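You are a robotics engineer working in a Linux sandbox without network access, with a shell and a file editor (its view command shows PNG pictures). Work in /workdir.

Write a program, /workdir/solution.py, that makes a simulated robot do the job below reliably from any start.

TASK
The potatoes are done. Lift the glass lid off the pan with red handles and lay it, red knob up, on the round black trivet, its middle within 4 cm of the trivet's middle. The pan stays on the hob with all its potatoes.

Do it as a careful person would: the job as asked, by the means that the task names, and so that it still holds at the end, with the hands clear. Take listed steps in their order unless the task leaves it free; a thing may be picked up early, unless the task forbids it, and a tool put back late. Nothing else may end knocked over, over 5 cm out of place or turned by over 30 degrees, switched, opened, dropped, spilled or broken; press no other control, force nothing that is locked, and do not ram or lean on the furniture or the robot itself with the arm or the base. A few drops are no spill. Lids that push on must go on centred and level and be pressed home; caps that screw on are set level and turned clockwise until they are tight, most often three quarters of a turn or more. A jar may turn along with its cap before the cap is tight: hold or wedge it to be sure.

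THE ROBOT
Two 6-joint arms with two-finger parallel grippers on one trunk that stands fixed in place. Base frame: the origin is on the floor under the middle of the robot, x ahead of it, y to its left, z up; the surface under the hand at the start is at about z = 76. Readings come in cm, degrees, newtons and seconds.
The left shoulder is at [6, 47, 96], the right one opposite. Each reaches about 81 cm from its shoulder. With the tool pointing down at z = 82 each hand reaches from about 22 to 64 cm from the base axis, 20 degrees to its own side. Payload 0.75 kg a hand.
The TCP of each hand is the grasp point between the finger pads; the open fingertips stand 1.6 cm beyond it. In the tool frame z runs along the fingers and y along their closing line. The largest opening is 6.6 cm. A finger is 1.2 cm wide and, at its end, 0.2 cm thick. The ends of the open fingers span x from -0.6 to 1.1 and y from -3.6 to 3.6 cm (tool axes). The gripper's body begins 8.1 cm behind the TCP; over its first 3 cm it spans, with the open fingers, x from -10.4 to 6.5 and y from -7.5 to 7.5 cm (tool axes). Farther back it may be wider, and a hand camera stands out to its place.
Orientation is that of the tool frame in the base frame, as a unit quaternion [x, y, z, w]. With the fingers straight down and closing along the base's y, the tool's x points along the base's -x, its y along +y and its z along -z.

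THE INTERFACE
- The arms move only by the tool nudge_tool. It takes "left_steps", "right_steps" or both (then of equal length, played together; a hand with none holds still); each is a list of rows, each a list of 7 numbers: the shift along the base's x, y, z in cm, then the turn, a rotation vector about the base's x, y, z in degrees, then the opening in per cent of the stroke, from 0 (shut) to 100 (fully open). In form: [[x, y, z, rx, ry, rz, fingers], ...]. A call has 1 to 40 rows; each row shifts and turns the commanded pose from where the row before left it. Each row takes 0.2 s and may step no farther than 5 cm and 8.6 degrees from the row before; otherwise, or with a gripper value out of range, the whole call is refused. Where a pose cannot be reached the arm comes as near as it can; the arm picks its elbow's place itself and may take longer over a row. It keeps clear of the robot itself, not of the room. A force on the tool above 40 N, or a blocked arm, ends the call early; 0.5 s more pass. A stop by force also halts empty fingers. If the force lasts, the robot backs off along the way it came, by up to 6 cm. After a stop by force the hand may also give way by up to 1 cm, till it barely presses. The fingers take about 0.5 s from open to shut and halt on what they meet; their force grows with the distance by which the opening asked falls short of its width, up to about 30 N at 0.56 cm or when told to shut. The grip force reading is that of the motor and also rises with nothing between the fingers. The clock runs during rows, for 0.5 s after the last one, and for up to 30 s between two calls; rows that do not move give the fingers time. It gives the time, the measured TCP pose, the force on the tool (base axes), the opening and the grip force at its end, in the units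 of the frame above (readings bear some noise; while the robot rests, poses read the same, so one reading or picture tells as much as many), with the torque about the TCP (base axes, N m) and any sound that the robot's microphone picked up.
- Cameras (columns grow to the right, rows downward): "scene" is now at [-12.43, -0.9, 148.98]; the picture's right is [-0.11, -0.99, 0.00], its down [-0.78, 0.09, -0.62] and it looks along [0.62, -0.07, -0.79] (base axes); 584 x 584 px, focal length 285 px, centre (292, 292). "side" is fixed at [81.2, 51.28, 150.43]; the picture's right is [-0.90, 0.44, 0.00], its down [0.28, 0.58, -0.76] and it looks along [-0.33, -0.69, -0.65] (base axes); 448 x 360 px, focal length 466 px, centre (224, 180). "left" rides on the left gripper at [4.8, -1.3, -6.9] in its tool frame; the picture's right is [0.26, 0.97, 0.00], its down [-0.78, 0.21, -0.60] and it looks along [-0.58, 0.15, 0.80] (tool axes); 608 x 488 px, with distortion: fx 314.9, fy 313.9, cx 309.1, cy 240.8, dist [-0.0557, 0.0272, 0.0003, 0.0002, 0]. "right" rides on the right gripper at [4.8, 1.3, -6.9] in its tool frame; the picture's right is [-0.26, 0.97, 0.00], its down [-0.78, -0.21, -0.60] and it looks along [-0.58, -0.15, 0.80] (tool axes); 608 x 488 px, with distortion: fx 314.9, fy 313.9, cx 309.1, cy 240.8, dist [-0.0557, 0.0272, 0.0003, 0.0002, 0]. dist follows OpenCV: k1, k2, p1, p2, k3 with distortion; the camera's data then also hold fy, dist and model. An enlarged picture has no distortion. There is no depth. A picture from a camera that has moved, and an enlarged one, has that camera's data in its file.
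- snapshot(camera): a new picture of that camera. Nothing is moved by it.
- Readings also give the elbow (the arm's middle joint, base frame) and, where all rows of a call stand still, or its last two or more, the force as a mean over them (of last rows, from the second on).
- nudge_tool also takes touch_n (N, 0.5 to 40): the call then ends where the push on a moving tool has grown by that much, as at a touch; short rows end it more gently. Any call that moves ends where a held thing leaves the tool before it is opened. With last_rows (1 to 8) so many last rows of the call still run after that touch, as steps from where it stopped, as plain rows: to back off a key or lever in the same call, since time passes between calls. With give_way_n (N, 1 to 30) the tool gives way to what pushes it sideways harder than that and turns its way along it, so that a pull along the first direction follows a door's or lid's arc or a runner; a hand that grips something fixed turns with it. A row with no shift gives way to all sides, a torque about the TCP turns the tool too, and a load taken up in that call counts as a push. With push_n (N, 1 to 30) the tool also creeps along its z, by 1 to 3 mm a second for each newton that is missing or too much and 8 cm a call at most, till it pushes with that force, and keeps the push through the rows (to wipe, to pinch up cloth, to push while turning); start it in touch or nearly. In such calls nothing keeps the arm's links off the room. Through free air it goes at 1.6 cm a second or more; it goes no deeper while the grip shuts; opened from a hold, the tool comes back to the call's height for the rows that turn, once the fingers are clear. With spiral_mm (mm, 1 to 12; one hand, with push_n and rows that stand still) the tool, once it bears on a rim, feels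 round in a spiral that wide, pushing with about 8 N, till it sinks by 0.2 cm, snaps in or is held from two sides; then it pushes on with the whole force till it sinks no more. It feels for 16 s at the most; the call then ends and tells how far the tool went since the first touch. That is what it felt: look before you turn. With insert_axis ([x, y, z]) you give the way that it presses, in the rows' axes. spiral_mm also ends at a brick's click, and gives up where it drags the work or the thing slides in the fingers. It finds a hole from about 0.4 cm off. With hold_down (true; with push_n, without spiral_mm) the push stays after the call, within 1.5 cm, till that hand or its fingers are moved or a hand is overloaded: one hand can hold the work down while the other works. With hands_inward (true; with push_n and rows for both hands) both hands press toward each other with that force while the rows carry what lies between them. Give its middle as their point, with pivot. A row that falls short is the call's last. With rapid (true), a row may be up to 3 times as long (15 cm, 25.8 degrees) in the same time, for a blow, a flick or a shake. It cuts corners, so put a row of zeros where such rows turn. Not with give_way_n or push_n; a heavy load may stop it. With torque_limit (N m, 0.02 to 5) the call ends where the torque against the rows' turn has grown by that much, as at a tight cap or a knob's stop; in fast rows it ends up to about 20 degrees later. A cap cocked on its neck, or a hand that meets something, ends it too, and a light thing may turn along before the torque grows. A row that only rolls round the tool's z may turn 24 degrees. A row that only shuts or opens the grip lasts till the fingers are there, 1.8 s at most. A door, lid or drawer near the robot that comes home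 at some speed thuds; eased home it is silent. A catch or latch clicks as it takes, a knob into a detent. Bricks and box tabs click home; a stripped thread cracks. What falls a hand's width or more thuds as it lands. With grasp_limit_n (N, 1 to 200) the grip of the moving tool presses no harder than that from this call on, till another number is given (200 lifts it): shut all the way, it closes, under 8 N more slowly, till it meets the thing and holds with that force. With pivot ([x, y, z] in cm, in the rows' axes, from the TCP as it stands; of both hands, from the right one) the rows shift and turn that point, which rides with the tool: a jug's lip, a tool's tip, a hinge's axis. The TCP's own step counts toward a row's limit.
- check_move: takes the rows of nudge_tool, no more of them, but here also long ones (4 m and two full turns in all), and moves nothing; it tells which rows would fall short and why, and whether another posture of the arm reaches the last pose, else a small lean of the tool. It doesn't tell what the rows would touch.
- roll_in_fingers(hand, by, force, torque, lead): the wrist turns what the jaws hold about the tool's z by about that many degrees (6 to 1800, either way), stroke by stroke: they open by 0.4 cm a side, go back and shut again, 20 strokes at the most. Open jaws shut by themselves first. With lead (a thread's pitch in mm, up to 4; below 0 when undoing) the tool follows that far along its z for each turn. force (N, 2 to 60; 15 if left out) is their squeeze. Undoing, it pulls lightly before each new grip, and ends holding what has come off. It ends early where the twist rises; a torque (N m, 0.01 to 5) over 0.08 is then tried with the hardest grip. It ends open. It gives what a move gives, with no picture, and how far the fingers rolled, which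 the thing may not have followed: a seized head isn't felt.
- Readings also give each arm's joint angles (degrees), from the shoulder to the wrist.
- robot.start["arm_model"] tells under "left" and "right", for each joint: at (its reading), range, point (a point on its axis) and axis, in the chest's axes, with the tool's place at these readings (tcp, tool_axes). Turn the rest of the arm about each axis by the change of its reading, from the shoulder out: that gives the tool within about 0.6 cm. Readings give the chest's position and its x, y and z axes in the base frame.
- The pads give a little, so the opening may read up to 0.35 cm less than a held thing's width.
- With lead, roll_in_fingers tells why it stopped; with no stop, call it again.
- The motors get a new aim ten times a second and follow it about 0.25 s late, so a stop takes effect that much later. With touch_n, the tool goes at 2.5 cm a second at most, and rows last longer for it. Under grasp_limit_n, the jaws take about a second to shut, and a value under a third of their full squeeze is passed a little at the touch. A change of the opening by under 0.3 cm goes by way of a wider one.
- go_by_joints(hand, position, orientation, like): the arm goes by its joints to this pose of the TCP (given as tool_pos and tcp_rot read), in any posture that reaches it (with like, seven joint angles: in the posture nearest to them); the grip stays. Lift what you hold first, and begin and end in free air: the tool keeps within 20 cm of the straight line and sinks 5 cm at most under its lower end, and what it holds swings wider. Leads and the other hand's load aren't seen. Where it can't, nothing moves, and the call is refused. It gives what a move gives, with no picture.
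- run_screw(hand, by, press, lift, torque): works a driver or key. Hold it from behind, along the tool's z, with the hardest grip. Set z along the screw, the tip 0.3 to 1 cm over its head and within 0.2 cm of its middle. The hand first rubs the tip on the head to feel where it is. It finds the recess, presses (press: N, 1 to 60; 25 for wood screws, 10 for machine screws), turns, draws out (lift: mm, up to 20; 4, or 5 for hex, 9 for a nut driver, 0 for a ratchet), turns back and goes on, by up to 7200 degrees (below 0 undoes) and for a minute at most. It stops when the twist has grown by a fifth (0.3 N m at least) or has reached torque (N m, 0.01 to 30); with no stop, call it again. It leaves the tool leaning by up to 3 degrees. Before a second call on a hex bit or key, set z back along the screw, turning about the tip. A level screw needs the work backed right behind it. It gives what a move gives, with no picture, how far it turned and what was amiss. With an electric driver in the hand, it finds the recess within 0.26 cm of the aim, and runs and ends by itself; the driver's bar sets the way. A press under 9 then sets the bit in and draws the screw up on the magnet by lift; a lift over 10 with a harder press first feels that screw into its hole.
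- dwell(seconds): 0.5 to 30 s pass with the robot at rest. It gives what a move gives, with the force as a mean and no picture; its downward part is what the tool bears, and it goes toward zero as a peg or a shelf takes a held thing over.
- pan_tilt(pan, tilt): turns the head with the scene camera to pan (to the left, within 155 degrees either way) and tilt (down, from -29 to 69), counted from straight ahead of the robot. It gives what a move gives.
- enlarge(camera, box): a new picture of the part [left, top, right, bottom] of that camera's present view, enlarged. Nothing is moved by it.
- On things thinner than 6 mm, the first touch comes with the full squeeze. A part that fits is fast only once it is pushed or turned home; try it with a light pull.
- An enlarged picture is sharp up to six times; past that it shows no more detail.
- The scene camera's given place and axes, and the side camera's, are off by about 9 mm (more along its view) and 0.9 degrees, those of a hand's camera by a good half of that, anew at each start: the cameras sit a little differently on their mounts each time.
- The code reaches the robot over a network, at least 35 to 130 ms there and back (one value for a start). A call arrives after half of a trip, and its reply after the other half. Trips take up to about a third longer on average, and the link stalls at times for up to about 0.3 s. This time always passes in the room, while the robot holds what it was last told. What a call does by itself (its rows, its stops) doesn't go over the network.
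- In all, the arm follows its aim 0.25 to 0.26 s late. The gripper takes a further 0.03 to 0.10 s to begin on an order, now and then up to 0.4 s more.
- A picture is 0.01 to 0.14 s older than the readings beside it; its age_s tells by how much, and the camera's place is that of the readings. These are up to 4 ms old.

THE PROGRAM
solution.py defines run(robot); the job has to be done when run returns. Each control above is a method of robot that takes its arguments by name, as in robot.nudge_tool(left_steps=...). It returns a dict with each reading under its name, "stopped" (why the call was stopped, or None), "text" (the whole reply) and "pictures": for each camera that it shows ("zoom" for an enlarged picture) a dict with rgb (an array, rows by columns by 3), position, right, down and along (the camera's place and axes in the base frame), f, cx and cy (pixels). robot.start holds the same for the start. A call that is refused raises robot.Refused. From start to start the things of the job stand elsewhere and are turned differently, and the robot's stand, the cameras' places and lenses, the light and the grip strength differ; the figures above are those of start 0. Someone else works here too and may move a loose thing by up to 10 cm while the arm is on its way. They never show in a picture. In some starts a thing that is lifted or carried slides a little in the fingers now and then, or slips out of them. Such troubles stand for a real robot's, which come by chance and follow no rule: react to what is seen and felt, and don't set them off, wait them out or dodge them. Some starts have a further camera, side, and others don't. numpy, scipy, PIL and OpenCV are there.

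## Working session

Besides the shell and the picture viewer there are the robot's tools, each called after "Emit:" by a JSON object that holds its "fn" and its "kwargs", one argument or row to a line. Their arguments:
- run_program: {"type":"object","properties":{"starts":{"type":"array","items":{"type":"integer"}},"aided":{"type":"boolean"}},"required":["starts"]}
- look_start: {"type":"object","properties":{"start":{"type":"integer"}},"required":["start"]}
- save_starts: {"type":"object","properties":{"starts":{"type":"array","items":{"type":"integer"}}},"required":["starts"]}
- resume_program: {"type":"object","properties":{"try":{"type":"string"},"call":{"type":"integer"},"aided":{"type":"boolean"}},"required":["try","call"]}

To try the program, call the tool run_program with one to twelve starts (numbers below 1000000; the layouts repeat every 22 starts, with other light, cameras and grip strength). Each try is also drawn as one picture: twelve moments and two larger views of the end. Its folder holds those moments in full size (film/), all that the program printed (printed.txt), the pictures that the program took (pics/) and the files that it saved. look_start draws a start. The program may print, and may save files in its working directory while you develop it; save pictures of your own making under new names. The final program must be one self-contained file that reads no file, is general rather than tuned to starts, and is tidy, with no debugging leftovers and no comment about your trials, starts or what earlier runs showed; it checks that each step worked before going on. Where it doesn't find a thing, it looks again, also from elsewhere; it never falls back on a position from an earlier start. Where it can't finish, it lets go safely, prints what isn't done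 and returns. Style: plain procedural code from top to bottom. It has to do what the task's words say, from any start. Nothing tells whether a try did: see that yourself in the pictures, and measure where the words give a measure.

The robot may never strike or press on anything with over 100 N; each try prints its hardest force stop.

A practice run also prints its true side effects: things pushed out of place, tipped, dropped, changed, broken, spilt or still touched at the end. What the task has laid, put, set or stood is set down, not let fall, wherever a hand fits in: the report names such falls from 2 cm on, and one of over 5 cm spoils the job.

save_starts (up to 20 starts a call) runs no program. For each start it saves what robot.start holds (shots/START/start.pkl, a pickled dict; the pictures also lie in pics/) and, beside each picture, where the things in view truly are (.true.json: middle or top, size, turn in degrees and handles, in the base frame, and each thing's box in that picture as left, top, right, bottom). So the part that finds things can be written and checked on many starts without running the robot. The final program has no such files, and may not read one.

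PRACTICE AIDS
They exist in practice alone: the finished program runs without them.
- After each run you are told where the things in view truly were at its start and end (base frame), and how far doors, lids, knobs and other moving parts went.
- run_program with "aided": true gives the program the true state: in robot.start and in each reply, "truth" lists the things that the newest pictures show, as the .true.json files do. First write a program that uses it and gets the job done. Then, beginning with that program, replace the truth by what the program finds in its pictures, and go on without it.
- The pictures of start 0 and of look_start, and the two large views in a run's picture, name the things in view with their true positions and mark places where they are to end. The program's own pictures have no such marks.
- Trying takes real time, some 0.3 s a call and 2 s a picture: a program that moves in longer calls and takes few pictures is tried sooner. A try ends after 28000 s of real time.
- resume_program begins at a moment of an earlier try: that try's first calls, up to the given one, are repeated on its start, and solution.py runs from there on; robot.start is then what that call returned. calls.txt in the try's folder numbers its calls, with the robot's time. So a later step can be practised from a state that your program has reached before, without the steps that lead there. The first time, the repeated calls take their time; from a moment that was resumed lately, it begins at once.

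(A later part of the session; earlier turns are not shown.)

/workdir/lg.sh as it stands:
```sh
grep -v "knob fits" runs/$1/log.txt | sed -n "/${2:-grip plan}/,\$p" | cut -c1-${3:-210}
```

```bash
cd /workdir; ls runs/028_start14 runs/028_start14/pics; cat runs/028_start14/log.txt | cut -c1-200
```

```text
runs/028_start14:
calls.txt
film
film.png
log.txt
pics
printed.txt
solution.py

runs/028_start14/pics:
000_left.json
000_left.png
000_right.json
000_right.png
000_scene.json
000_scene.png
000_side.json
000_side.png
007_scene.json
007_scene.png
008_zoom.json
008_zoom.png
009_zoom.json
009_zoom.png
010_scene.json
010_scene.png
012_right.json
012_right.png
013_right.json
013_right.png
016_right.json
016_right.png
018_right.json
018_right.png
020_right.json
020_right.png
023_right.json
023_right.png
028_right.json
028_right.png
037_right.json
037_right.png
038_scene.json
038_scene.png
039_zoom.json
039_zoom.png
048_right.json
048_right.png
056_scene.json
056_scene.png
057_zoom.json
057_zoom.png
058_zoom.json
058_zoom.png
059_zoom.json
059_zoom.png
8.6 l by [ 3.3 61.5 13.3] at [ 31.8  54.9 106.3] F 14 -9.0 w 6.6 q [-18 -16 106   1  91 -68] (69.7, -14.7, 93.0, 0)  
9.6 l by [ 3.3 61.5 13.3] at [ 32.   57.7 106.9] F 13 -8.6 w 6.6 q [-23 -14 103   1  92 -72] (69.7, -14.7, 93.0, 0)  
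12.5 r by [  3.8 -22.8  10.6] at [ 31.9 -57.6 105.9] F 15 -9.5 w 6.59 q [-23 -14 106   1  90 -72] (69.7, -14.7, 93.0, 0)  
      knob fits [(array([ 69.63, -17.59,  97.36]), array([ 0.01, -0.  ,  1.  ]), np.float64(1.0)), (array([ 69.52, -17.57,  97.43]), array([ 0.01, -0.  ,  1.  ]), np.float64(1.0))]
      trivet [ 28.89 -32.05  77.4 ] 0.74 0.76
      trivet [ 29.08 -32.31  77.4 ] 0.74 0.66
      laid? [ 69.63 -17.59  97.36] [63.51  9.78  5.4 ] [ 0.01 -0.    1.  ]
      deck 18.299999999999983 hob 19.792469823279102
18.8 r by [26.7 31.4 -1.5] at [ 58.5 -26.6 103.8] F 16 -0.5 w 6.59 q [   8   16   99   87   39 -103] (69.7, -14.7, 93.0, 0)  
      calibration [196.91 221.81 417.83 168.06] [0.11 0.03 0.59] [-0.2  -0.82  0.17  0.73]
      knob fits [(array([ 69.  , -13.35,  93.93]), array([0.04, 0.1 , 0.99]), np.float64(0.85))]
      in tool [ 3.16  0.4  19.29] [-0.96  0.03 -0.26]
      grip plan [-0.4  0.  -2.4] 24.98 [0. 0. 0.]
23.1 r by [ 5.1  8.7 -6. ] at [ 63.8 -18.1  97.7] F 18 1.3 w 6.59 q [ 19  31  83  83  25 -94] (69.7, -14.7, 93.0, 0)  
      knob fits [(array([ 69.15, -13.21,  94.85]), array([0.02, 0.08, 1.  ]), np.float64(1.0)), (array([ 69.77, -12.76,  94.5 ]), array([0.3 , 0.29, 0.91]), np.float64(0.8))]
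      in tool [-0.44 -0.55  7.76] [-0.93  0.05 -0.36]
      grip plan [-0.4  0.  -2.4] 24.98 [0. 0. 0.]
25.3 r by [ 2.8  2.6 -1.1] at [ 66.5 -15.4  96.5] F 19 3.1 w 6.59 q [ 22  38  74  76  18 -84] (69.7, -14.7, 93.0, 0)  
      knob fits [(array([ 69.21, -13.2 ,  95.21]), array([-0.01,  0.05,  1.  ]), np.float64(0.94)), (array([ 69.21, -13.2 ,  95.21]), array([-0.01,  0.05,  1.  ]), np.float64(0.94))]
      in tool [-0.34 -0.2   3.71] [-0.92  0.04 -0.4 ]
      grip plan [-0.4  0.  -2.4] 24.98 [0. 0. 0.]
27.6 r by [ 2.5  2.  -1.3] at [ 69.  -13.4  95. ] F 22 5.5 w 6.59 q [ 24  45  63  62  17 -68] (69.7, -14.7, 93.0, 0)  
      knob fits [(array([ 69.28, -13.24,  95.52]), array([-0.04,  0.03,  1.  ]), np.float64(1.0)), (array([ 69.26, -13.25,  95.53]), array([-0.05,  0.02,  1.  ]), np.float64(1.0))]
      in tool [-0.55 -0.08  0.04] [-0.9   0.05 -0.44]
29.7 r by [ 1.8  1.4 -0.9] at [ 70.9 -12.   94.1] F 22 4.2 w 6.59 q [ 25  51  54  52  17 -57] (69.8, -14.7, 93.0, 0)  
      knob fits [(array([ 69.04, -13.35,  95.63]), array([-0.09,  0.01,  1.  ]), np.float64(0.96)), (array([ 69.04, -13.35,  95.63]), array([-0.09,  0.01,  1.  ]), np.float64(0.96))]
      in tool [-0.43  0.12 -2.75] [-0.88  0.07 -0.48]
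31.8 r by [0. 0. 0.] at [ 71.  -11.9  94.1] F 13 1.8 w 4.09 q [ 25  51  53  50  17 -55] (69.8, -14.6, 93.0, 0)  
32.7 r by [0. 0. 0.] at [ 71.  -11.7  94.4] F 11 -3.4 w 4.02 q [ 25  51  54  56  16 -61] (69.9, -14.5, 93.2, 1)  
35.6 r by [0.6 0.3 5.2] at [ 71.8 -11.4  99. ] F 21 -8.2 w 3.76 q [ 25  51  44  35  23 -39] (70.4, -14.4, 97.8, 1)  
      posture [25.  27.7 33.3 14.1 23.9 -0.1] off [-0.   0.  -1.   0.   0.8  0.2]
      knob fits [(array([ 69.74, -13.04, 100.41]), array([-0.11,  0.04,  0.99]), np.float64(0.89)), (array([ 69.74, -13.04, 100.42]), array([-0.11,  0.04,  0.99]), np.float64(0.89))]
      in tool [-0.19  0.08 -2.99] [-0.88  0.1  -0.46]
      spot offset [2.7 0.  0. ] room 0.9324458961596385
42.5 r by [-36.4   2.5  11.1] at [ 36.4  -8.4 111.8] F 12 -10.1 w 3.12 q [ 33  52  20  75 124 -81] (39.7, -11.0, 111.4, 7)  
      posture [ 32.8  27.    8.2 120.   22.7   1.3] off [ 0.1  0.7  0.3  0.   2.  -1.3]
45.6 r by [-2.4 -0.1  8.2] at [ 34.2  -8.3 119.8] F 28 3.4 w 3.11 q [ 33  42  20  76 118 -71] (37.3, -11.4, 119.4, 7)  
      posture [ 33.   36.5   9.3 111.1  23.6  -0. ] off [-0.  -1.  -0.8 -0.1  1.2  0. ]
54.4 r by [  1.6   0.1 -28.6] at [35.3 -8.4 95.1] F 6 -0.9 w 3.04 q [  33   45   64   58  105 -118] (38.9, -10.4, 94.8, 7)  
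55.8 r by [  1.6   0.1 -28.6] at [34.6 -9.  93.2] F 6 1.5 w 3.04 q [  33   45   68   57  103 -122] (38.2, -10.9, 92.9, 8)  
      posture [ 32.9  34.   56.9 117.1  23.1   0.4] off [ 0.1  0.   0.1 -0.3  1.9 -0.4]
60.7 r by [ -3.9 -20.8  -0.4] at [ 30.5 -29.6  92.6] F 17 -11.0 w 3.04 q [   2   15  124   55   88 -145] (33.2, -32.6, 91.9, 6)  
      posture [  2.4  64.2 112.5 116.5  24.   -1.2] off [-0.4 -1.5  0.4  0.3  1.   1.2]
      knob fits [(array([ 32.04, -32.62,  94.15]), array([ 0.17, -0.44,  0.88]), np.float64(0.62)), (array([ 32.05, -32.6 ,  94.16]), array([ 0.17, -0.43,  0.89]), np.float64(0.62))]
      in tool [-0.08  0.11 -3.72] [-0.62  0.05 -0.78]
      rim [ 30.98 -34.01  88.55] [-1.06 -1.39  0.  ] 0.17222222222222222
      trivet [ 29.16 -32.32  77.4 ] 0.67 0.59
      spot offset [2.7 0.  0. ] room 1.0122808453245753
      shift [-0.18  0.3  -0.  ]
63.0 r by [-0.3  0.6 -2.5] at [ 30.3 -29.3  90.8] F 4 1.2 w 3.04 q [   3   18  125   56   86 -147] (33.0, -32.3, 90.1, 6)  
      posture [  2.9  61.7 113.4 115.9  23.8  -0.4] off [ 0.1 -0.6  0.2 -0.4  1.2  0.4]
      lower [ 31.81 -32.3   92.41] off [-0.05  0.02] lag 0.76
64.6 r by [ 0.2  0.  -2.5] at [ 30.3 -29.1  88.4] F 5 1.5 w 3.04 q [   3   22  126   57   82 -151] (33.0, -32.1, 87.6, 6)  
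      posture [  2.9  58.1 114.7 114.4  23.8  -0.5] off [-0.2 -0.9 -0.  -0.1  1.2  0.5]
      lower [ 31.72 -32.13  89.93] off [-0.14  0.2 ] lag 0.78
66.2 r by [ 0.2 -0.1 -2.5] at [ 30.6 -29.1  85.8] F 5 2.5 w 3.04 q [   2   26  126   59   79 -154] (33.3, -32.3, 85.1, 6)  
      posture [  2.4  53.7 114.8 113.3  23.7  -0.3] off [-0.3 -0.6  0.4 -0.3  1.2  0.3]
      lower [ 32.   -32.23  87.42] off [0.14 0.1 ] lag 0.77
67.9 r by [ 0.1 -0.  -2.5] at [ 30.7 -29.2  83.4] F 4 0.4 w 3.04 q [   2   30  126   61   77 -158] (33.3, -32.4, 82.5, 6)  
      posture [  1.9  49.3 115.2 112.   23.4  -0.4] off [-0.2 -0.5  0.4 -0.2  1.6  0.4]
      lower [ 31.95 -32.3   84.93] off [0.09 0.03] lag 0.78
69.1 r by [-0. -0. -1.] at [ 30.6 -29.2  82.5] F 7 4.4 w 3.04 q [   2   32  127   62   76 -159] (33.2, -32.4, 81.6, 6)  
      posture [  1.7  47.6 115.3 111.6  23.1   0.5] off [-0.1 -0.6  0.3 -0.4  1.9 -0.5]
      lower [ 31.86 -32.3   84.04] off [-0.    0.02] lag 0.89
70.3 r by [ 0.1  0.  -1. ] at [ 30.6 -29.1  81.8] F 14 13.3 w 3.04 q [   2   34  127   63   76 -157] (33.0, -32.4, 80.9, 6)  
      posture [  1.5  46.2 115.4 111.1  22.7   3.5] off [-0.1 -1.1  0.1 -0.3  2.3 -3.5]
      lower [ 31.82 -32.29  83.35] off [-0.04  0.03] lag 1.2
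71.4 r by [ 0.1 -0.  -1. ] at [ 30.7 -29.   81.7] F 36 35.0 w 3.03 q [   2   34  127   63   75 -158] (33.0, -32.4, 80.8, 6)  
      posture [  1.5  45.7 115.3 110.6  22.3   3.4] off [-0.2 -2.5 -0.  -0.3  2.7 -3.4]
      lower [ 31.92 -32.2   83.2 ] off [0.06 0.12] lag 2.05
      knob fits [(array([ 31.91, -32.39,  83.25]), array([ 0.21, -0.53,  0.82]), np.float64(0.64)), (array([ 31.91, -32.27,  83.31]), array([ 0.25, -0.46,  0.85]), np.float64(0.64))]
      in tool [-0.06  0.19 -3.89] [-0.54  0.03 -0.84]
73.5 r by [0. 0. 0.] at [ 30.8 -28.9  81.7] F 34 33.6 w 6.62 q [   2   34  127   64   75 -159] (33.1, -32.2, 80.7, 6)  
74.4 r by [0. 0. 0.] at [ 30.9 -28.9  82. ] F 9 -8.5 w 6.62 q [   2   33  127   64   75 -159] (33.2, -32.2, 80.7, 6)  
77.3 r by [-0.4 -0.1 10.6] at [ 30.7 -29.1  92.4] F 10 -9.3 w 6.62 q [   2   15  125   58   86 -143] (33.2, -32.2, 80.7, 6)  
      posture [  2.4  64.4 114.  113.5  23.1   0.8] off [ 0.1 -2.  -0.7  0.7 -0.8  1.6]
82.3 r by [  1.3 -28.9  13.6] at [ 32.1 -57.8 106.6] F 15 -8.4 w 6.62 q [-22 -14 104  -1  90 -73] (33.2, -32.2, 80.7, 6)  
      knob fits [(array([ 32.69, -34.61,  85.28]), array([ 0.06, -0.04,  1.  ]), np.float64(1.0)), (array([ 32.65, -34.59,  85.34]), array([ 0.06, -0.04,  1.  ]), np.float64(1.0))]
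      trivet [ 58.2  -25.26  77.4 ] 0.59 0.28
      trivet [ 58.25 -25.62  77.4 ] 0.6 0.28
      trivet [ 29.29 -32.5   77.4 ] 0.51 0.36
      laid? [ 32.69 -34.61  85.28] [ 5.14 -3.46  5.4 ] [ 0.06 -0.04  1.  ]
Not done: the lid does not lie on the trivet.
```

```bash
cd /workdir; cat e6.py; for r in 031 032 033; do echo == $r; cut -c1-190 runs/${r}_start1/printed.txt | tail -32; done; sh lg.sh 028_start1 "grip plan" 170 | tail -22
```

```text
def show(arm, tag):
    q = reading(arm, "joint angles"); F = np.array(reading(arm, "wrist_force")); T = np.array(reading(arm, "ft_torque"))
    b = np.radians(q[0]); t = [(*x["centre"], x["tilt"]) for x in arm["now"].get("truth", []) if x["name"] in ("glass pan lid",)]
    ax = np.array([np.sin(b), -np.cos(b), 0]); p = position(arm)
    tau = [-(ax @ (np.cross((p - c) / 100, F) + T)) for c in (arm["shoulder"], np.array(reading(arm, "elbow")), p - 20 * orientation(arm).apply(UP))]
    print(tag, f"{arm['now']['clock']:.1f} u {78.69 - q[1]:.1f} b {q[3] - 11.3:.1f} p {posture(arm)[4]:.1f} cmd", arm["posture"][[1, 2, 4]].round(1), arm["lead"], f"Fr {F[0] * np.cos(b) + F[1] * np.sin(b):.0f} Fz {F[2]:.0f} tau", np.round(tau, 1), *t, "STOP" if arm["now"]["stopped"] else "")
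def step(robot, arm, d, lead, pace=0.8):
    d = np.array(d, float); start = arm["posture"]; goal = start + d
    path = interp1d([0, 1], np.c_[[start, goal], [arm["lead"], lead]], axis=0)
    arm["posture"], arm["lead"] = goal, lead
    follow(robot, arm, lambda s: commanded_poses(arm, path(np.clip(s, 0, 1))), pace)
    stopped = arm["now"]["stopped"]
    arm["now"] = robot.dwell(seconds=0.5)
    show(arm, str(d[1:5]) + ("STOP" if stopped else ""))
def wait(robot, arm, s):
    arm["now"] = robot.dwell(seconds=s); show(arm, "dwell")
def jstep(robot, arm, d, lead):
    d = np.array(d, float)
    arm["posture"], arm["lead"] = arm["posture"] + d, lead
    points, rotations = commanded_poses(arm, np.r_[arm["posture"], arm["lead"]][None])
    arm["now"] = robot.go_by_joints(hand=arm["hand"], position=points[0].tolist(), orientation=rotations[0].as_quat().tolist(), like=reading(arm, "joint angles"))
    show(arm, "J" + str(d[1:5]))
def run(robot):
    global debug_arm, debug
    arm = make_arm(robot, pitch=20)
    debug_arm = lambda *a: None
    debug = lambda *a: None
    brace(robot, arm); show(arm, "brace")
    z = np.zeros(6)
    step(robot, arm, [0, 7, 0, 0, 0, 0], 3.5, 0.6)
    step(robot, arm, z, 2.5)
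    step(robot, arm, [0, 0, 0, -108, 0, 0], 2.5, 2.0)
    scene = snapshot(robot, "scene"); elbow = np.array(reading(arm, "elbow")); first = []
    def look():
        pic = close_up(robot, "scene", scene, elbow, 8)
        g = cv2.cvtColor(pic["rgb"], cv2.COLOR_RGB2GRAY)
        first.append(g)
        e = project(pic, np.array(reading(arm, "elbow"))); c = project(pic, elbow).astype(int)
        t = first[0][c[1]-120:c[1]+120, c[0]-120:c[0]+120]
        fl = cv2.calcOpticalFlowFarneback(first[0], g, None, 0.5, 5, 61, 5, 7, 1.5, 0)
        dark = (t < 70)
        print("   elbow read px", (e - project(pic, elbow)).round(1), "seen", np.percentile(fl[c[1]-120:c[1]+120, c[0]-120:c[0]+120][dark], [25, 50, 75], axis=0).round(1).tolist())
    look()
    for d in (4, -4, 4, -4):
        step(robot, arm, [0, 0, d, 0, 0, 0], 2.5); look()
    for lead in (3.5, 4.5):
        step(robot, arm, z, lead); look()
== 031
brace 35.2 u 13.2 b 15.8 p 19.9 cmd [13.4 15.7 21.1] 2.5 Fr 14 Fz -4 tau [3.3 1.2 0.2] (69.8, -4.5, 93.3, 1) 
J[ 0.  -1.7  0.  -0.3] 36.1 u 12.2 b 13.5 p 20.4 cmd [13.4 14.  20.8] 2.5 Fr -17 Fz -7 tau [5.2 4.3 2. ] (69.8, -4.6, 93.2, 0) 
J[ 0.  -1.7  0.  -0.3] 36.9 u 11.5 b 11.1 p 20.4 cmd [13.4 12.3 20.5] 2.5 Fr 7 Fz -9 tau [6.6 3.4 0.7] (69.8, -4.5, 93.9, 0) 
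J[ 0.  -1.7  0.  -0.3] 37.7 u 11.8 b 11.4 p 20.4 cmd [13.4 10.6 20.2] 2.5 Fr 30 Fz -13 tau [10.   4.2  0.5] (69.7, -4.6, 93.4, 1) 
J[ 0.  -1.7  0.  -0.3] 38.6 u 9.9 b 7.5 p 21.2 cmd [13.4  8.9 19.9] 2.5 Fr 6 Fz -16 tau [11.9  6.9  2. ] (70.0, -4.5, 94.6, 0) 
dwell 42.2 u 10.0 b 7.0 p 20.6 cmd [13.4  8.9 19.9] 2.5 Fr 21 Fz -15 tau [11.3  5.6  0.8] (69.9, -4.6, 94.4, 0) 
J[0. 0. 0. 0.] 42.9 u 10.1 b 7.0 p 20.6 cmd [13.4  8.9 19.9] 2.5 Fr 21 Fz -16 tau [11.8  5.9  1. ] (69.9, -4.6, 94.4, 0) 
J[0. 0. 0. 0.] 43.8 u 10.2 b 7.9 p 21.3 cmd [13.4  8.9 19.9] 3.5 Fr 14 Fz -19 tau [14.6  8.   2.1] (69.7, -4.6, 93.8, 1) 
J[0. 0. 0. 0.] 44.8 u 10.6 b 8.2 p 21.0 cmd [13.4  8.9 19.9] 2.5 Fr 1 Fz -1 tau [ 0.5  0.1 -0.2] (69.8, -4.6, 94.2, 0) STOP
J[ 0.  0. 18.  0.] 46.1 u 10.5 b 6.9 p 20.3 cmd [13.4  8.9 19.9] 2.5 Fr 1 Fz -12 tau [8.5 5.  1.5] (65.8, -0.9, 94.9, 1) 
J[ 0.  0. 18.  0.] 47.2 u 11.1 b 8.9 p 20.2 cmd [13.4  8.9 19.9] 2.5 Fr 28 Fz -13 tau [ 9.2  3.7 -0.4] (60.7, 1.2, 94.2, 1) 
J[ 0.  0. 18.  0.] 48.6 u 11.0 b 9.5 p 20.2 cmd [13.4  8.9 19.9] 2.5 Fr -25 Fz -3 tau [2.2 2.9 2.1] (55.2, 1.8, 93.9, 1) STOP
J[ 0.  0. 18.  0.] 49.8 u 11.0 b 9.4 p 19.0 cmd [13.4  8.9 19.9] 2.5 Fr 29 Fz -12 tau [ 7.8  2.2 -1.7] (49.4, 0.5, 94.1, 2) 
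J[ 0.  0. 18.  0.] 50.7 u 11.5 b 9.9 p 19.6 cmd [13.4  8.9 19.9] 2.5 Fr -14 Fz -3 tau [1.7 1.8 1.1] (49.1, 0.3, 94.1, 1) STOP
J[ 0.  0. 18.  0.] 52.3 u 12.9 b 9.9 p 18.0 cmd [13.4  8.9 19.9] 2.5 Fr 27 Fz -8 tau [ 4.9  0.5 -2.5] (40.7, -6.5, 95.7, 1) 
== 032
brace 80.5 u 13.3 b 10.4 p 16.4 cmd [12.2  8.1 17.4] 2.5 Fr 10 Fz -7 tau [ 3.8  1.  -1.2] (40.3, -6.6, 96.2, 3) 
[7. 0. 0. 0.] 85.8 u 19.8 b 10.9 p 15.6 cmd [19.2  8.1 17.4] 3.5 Fr 4 Fz -12 tau [ 6.1  2.2 -1.4] (39.3, -7.1, 103.3, 3) 
[0. 0. 0. 0.] 88.1 u 18.7 b 7.4 p 16.2 cmd [19.2  8.1 17.4] 2.5 Fr 15 Fz -5 tau [ 4.   1.  -1.3] (39.3, -7.2, 103.8, 2) 
[  0.   0. -36.   0.] 91.6 u 19.8 b 10.8 p 16.4 cmd [19.2  8.1 17.4] 2.5 Fr -12 Fz -9 tau [4.4 3.1 1. ] (47.8, 0.0, 103.3, 3) 
[  0.   0. -36.   0.] 95.1 u 19.7 b 9.8 p 16.5 cmd [19.2  8.1 17.4] 2.5 Fr -7 Fz -6 tau [3.8 2.7 1.3] (59.1, 0.8, 103.8, 3) 
[  0.   0. -36.   0.] 98.6 u 20.1 b 10.6 p 16.4 cmd [19.2  8.1 17.4] 2.5 Fr 5 Fz -3 tau [3.2 1.9 0.7] (68.6, -4.9, 104.3, 4) 
dwell 102.2 u 20.1 b 10.6 p 16.3 cmd [19.2  8.1 17.4] 2.5 Fr 3 Fz -4 tau [3.7 2.2 0.9] (68.7, -4.9, 104.3, 4) 
[0. 2. 0. 0.] 104.9 u 20.6 b 11.7 p 15.6 cmd [19.2 10.1 17.4] 2.5 Fr -2 Fz -1 tau [0.9 0.8 0.5] (68.8, -4.9, 104.4, 5) 
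[0. 2. 0. 0.] 107.3 u 20.4 b 12.6 p 15.3 cmd [19.2 12.1 17.4] 2.5 Fr 2 Fz 1 tau [-0.5 -0.3  0. ] (69.0, -4.8, 103.8, 5) 
[ 0. -2.  0.  0.] 109.8 u 19.7 b 11.4 p 16.0 cmd [19.2 10.1 17.4] 2.5 Fr -2 Fz -6 tau [3.6 2.2 0.7] (68.9, -4.8, 103.4, 5) 
[ 0. -2.  0.  0.] 112.3 u 18.9 b 9.6 p 16.8 cmd [19.2  8.1 17.4] 2.5 Fr 4 Fz -6 tau [5.  2.6 0.5] (68.8, -4.9, 103.4, 4) 
[0. 2. 0. 0.] 114.8 u 19.4 b 10.8 p 16.7 cmd [19.2 10.1 17.4] 2.5 Fr -4 Fz -4 tau [3.3 2.5 1.4] (68.8, -4.8, 103.3, 4) 
[0. 2. 0. 0.] 117.3 u 20.3 b 12.9 p 15.4 cmd [19.2 12.1 17.4] 2.5 Fr 3 Fz 0 tau [0.3 0.2 0.2] (69.0, -4.7, 103.6, 5) 
[ 0. -2.  0.  0.] 119.8 u 19.4 b 11.1 p 16.2 cmd [19.2 10.1 17.4] 2.5 Fr -7 Fz -7 tau [4.4 3.  1.2] (68.9, -4.9, 103.3, 4) 
[ 0. -2.  0.  0.] 122.2 u 18.7 b 9.6 p 17.1 cmd [19.2  8.1 17.4] 2.5 Fr -2 Fz -9 tau [6.  3.7 1.3] (68.8, -4.9, 103.1, 4) 
[0. 0. 0. 0.] 124.9 u 19.1 b 10.1 p 17.1 cmd [19.2  8.1 17.4] 1.5 Fr -5 Fz -5 tau [3.3 2.3 0.9] (68.8, -4.9, 103.1, 4) 
[0. 0. 0. 0.] 127.5 u 18.2 b 8.6 p 17.1 cmd [19.2  8.1 17.4] 0.5 Fr -6 Fz -0 tau [0.1 0.6 0.8] (68.8, -4.8, 103.0, 4) 
[0. 0. 0. 0.] 130.0 u 17.3 b 8.8 p 18.1 cmd [19.2  8.1 17.4] -0.5 Fr 0 Fz 0 tau [-0.2 -0.3 -0.3] (68.9, -4.8, 101.7, 3) 
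== 033
brace 80.5 u 12.8 b 9.3 p 16.4 cmd [12.2  8.1 17.4] 2.5 Fr 2 Fz -8 tau [ 4.   1.5 -0.9] (40.5, -6.5, 96.5, 2) 
[7. 0. 0. 0.] 85.9 u 19.4 b 9.7 p 15.9 cmd [19.2  8.1 17.4] 3.5 Fr 8 Fz -10 tau [ 5.6  1.9 -1.5] (39.3, -7.1, 103.4, 3) 
[0. 0. 0. 0.] 88.1 u 18.9 b 8.0 p 16.2 cmd [19.2  8.1 17.4] 2.5 Fr 13 Fz -5 tau [ 3.9  1.1 -1.2] (39.3, -7.2, 103.7, 2) 
[   0.    0. -108.    0.] 94.8 u 18.6 b 7.6 p 16.3 cmd [19.2  8.1 17.4] 2.5 Fr -1 Fz -4 tau [3.1 2.2 1.2] (68.7, -4.9, 104.2, 4) 
   elbow read px [0. 0.] seen [[0.0, -0.0], [0.0, -0.0], [0.0, -0.0]]
[0. 4. 0. 0.] 98.1 u 21.0 b 13.9 p 14.8 cmd [19.2 12.1 17.4] 2.5 Fr 5 Fz 2 tau [-0.7 -0.7 -0.3] (68.9, -4.7, 103.9, 6) 
   elbow read px [ 12.6 -12.4] seen [[-4.6, 0.0], [-0.8, 0.2], [-0.0, 2.4]]
[ 0. -4.  0.  0.] 101.4 u 19.6 b 11.1 p 16.7 cmd [19.2  8.1 17.4] 2.5 Fr -9 Fz -9 tau [5.8 4.1 1.8] (68.8, -4.9, 103.4, 4) 
   elbow read px [7.2 0.6] seen [[-4.7, 0.0], [-0.8, 0.2], [-0.0, 2.4]]
[0. 4. 0. 0.] 104.7 u 20.3 b 12.8 p 15.1 cmd [19.2 12.1 17.4] 2.5 Fr -7 Fz 0 tau [-0.6  0.2  0.6] (69.0, -4.7, 103.7, 5) 
   elbow read px [22.5 -8.1] seen [[-6.8, 0.0], [-0.8, 0.3], [-0.0, 3.5]]
[ 0. -4.  0.  0.] 108.1 u 18.1 b 7.4 p 15.9 cmd [19.2  8.1 17.4] 2.5 Fr 13 Fz -5 tau [ 4.6  2.  -0.1] (68.9, -4.8, 104.0, 5) 
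   elbow read px [-0.9 15.2] seen [[-7.1, 0.0], [-1.0, 0.3], [-0.0, 3.5]]
[0. 0. 0. 0.] 110.8 u 18.1 b 7.5 p 16.6 cmd [19.2  8.1 17.4] 3.5 Fr 15 Fz -8 tau [7.4 3.6 0.5] (68.8, -4.9, 103.7, 4) 
   elbow read px [-8.2  3.4] seen [[-6.2, 0.0], [-0.9, 0.3], [-0.0, 3.0]]
[0. 0. 0. 0.] 113.6 u 18.5 b 8.3 p 17.0 cmd [19.2  8.1 17.4] 4.5 Fr 12 Fz -13 tau [10.8  5.9  1.4] (68.8, -4.9, 103.5, 4) 
   elbow read px [-6.7 11.5] seen [[-4.2, 0.0], [-0.8, 0.2], [-0.0, 2.0]]
34.3 r by [0. 0. 0.] at [71.  -3.5 94.6] F 13 2.9 w 4.54 q [ 31  66  26  26  21 -28] (69.7, -4.5, 93.0, 0)  
35.1 r by [0. 0. 0.] at [71.  -3.4 94.8] F 11 -2.6 w 4.54 q [ 31  66  26  28  21 -31] (69.8, -4.5, 93.2, 1)  
37.7 r by [-0.2 -0.1  3.8] at [71.1 -3.4 95.7] F 27 -15.0 w 4.54 q [ 31  69  17  21  28 -23] (69.7, -4.5, 94.1, 0)  
      posture [31.4 10.4  7.3 10.4 21.9  0.1] off [ 0.   3.   1.2 -0.4 -0.7 -0.3]
38.8 r by [0.1 0.1 0.5] at [71.2 -3.4 95.5] F 27 -14.0 w 4.54 q [ 31  69  18  22  26 -24] (69.8, -4.5, 93.9, 1)  
      posture [31.4 10.4  7.8 10.3 21.4  0.3] off [ 0.1  3.1  0.7 -0.4 -1.8 -0.4]
39.8 r by [0.1 0.1 0.5] at [71.2 -3.3 95.2] F 16 -14.0 w 4.54 q [ 31  68  22  25  24 -27] (69.8, -4.4, 93.6, 2)  
      posture [31.3 11.8 11.7 10.6 20.6  0.7] off [ 0.1  1.6 -3.2 -0.7 -2.5 -0.9]
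      in tool [-0.36  0.02 -1.2 ] [-0.92  0.02 -0.4 ]
43.3 r by [ 0.3  0.2 -8.9] at [71.4 -3.3 95.1] F 19 11.1 w 4.54 q [ 32  66  26  29  18 -31] (70.1, -4.3, 93.4, 2)  
      posture [31.6 12.9 15.8  8.9 17.9 -0.1] off [ 0.1 -1.6 -0.7 -0.2  3.3  0.1]
      lower [70.59 -3.95 95.77] off [0.19 0.03] lag 2.3
      in tool [-0.31 -0.02 -1.22] [-0.93  0.03 -0.37]
45.4 r by [0. 0. 0.] at [71.4 -3.3 94.9] F 17 11.0 w 6.55 q [ 32  67  26  29  18 -30] (70.1, -4.3, 93.4, 2)  
46.2 r by [0. 0. 0.] at [71.4 -3.3 94.9] F 9 -3.9 w 6.55 q [ 32  67  26  28  18 -29] (70.1, -4.3, 93.4, 2)  
53.6 r by [-6.5 -5.5  6.8] at [ 65.1  -8.5 101.8] F 22 -5.2 w 6.55 q [ 28  39  64  62  19 -68] (70.1, -4.3, 93.4, 2)  
54.6 r by [-0.2 -0.4  0.9] at [ 64.9  -8.9 102.6] F 21 -4.6 w 6.55 q [ 28  37  65  60  20 -65] (70.1, -4.3, 93.4, 2)  
60.4 r by [-32.9 -49.1   3.4] at [ 32.3 -58.4 108.8] F 13 5.7 w 6.55 q [-25 -14  99   3  94 -75] (70.1, -4.3, 93.4, 2)  
      trivet [29.21  5.73 77.4 ] 0.68 0.9
      trivet [29.25  5.6  77.4 ] 0.81 0.93
      laid? [69.16 -4.44 97.16] [ 62.33 -11.27   5.4 ] [ 0.   -0.02  1.  ]
Not done: the lid does not lie on the trivet.
```

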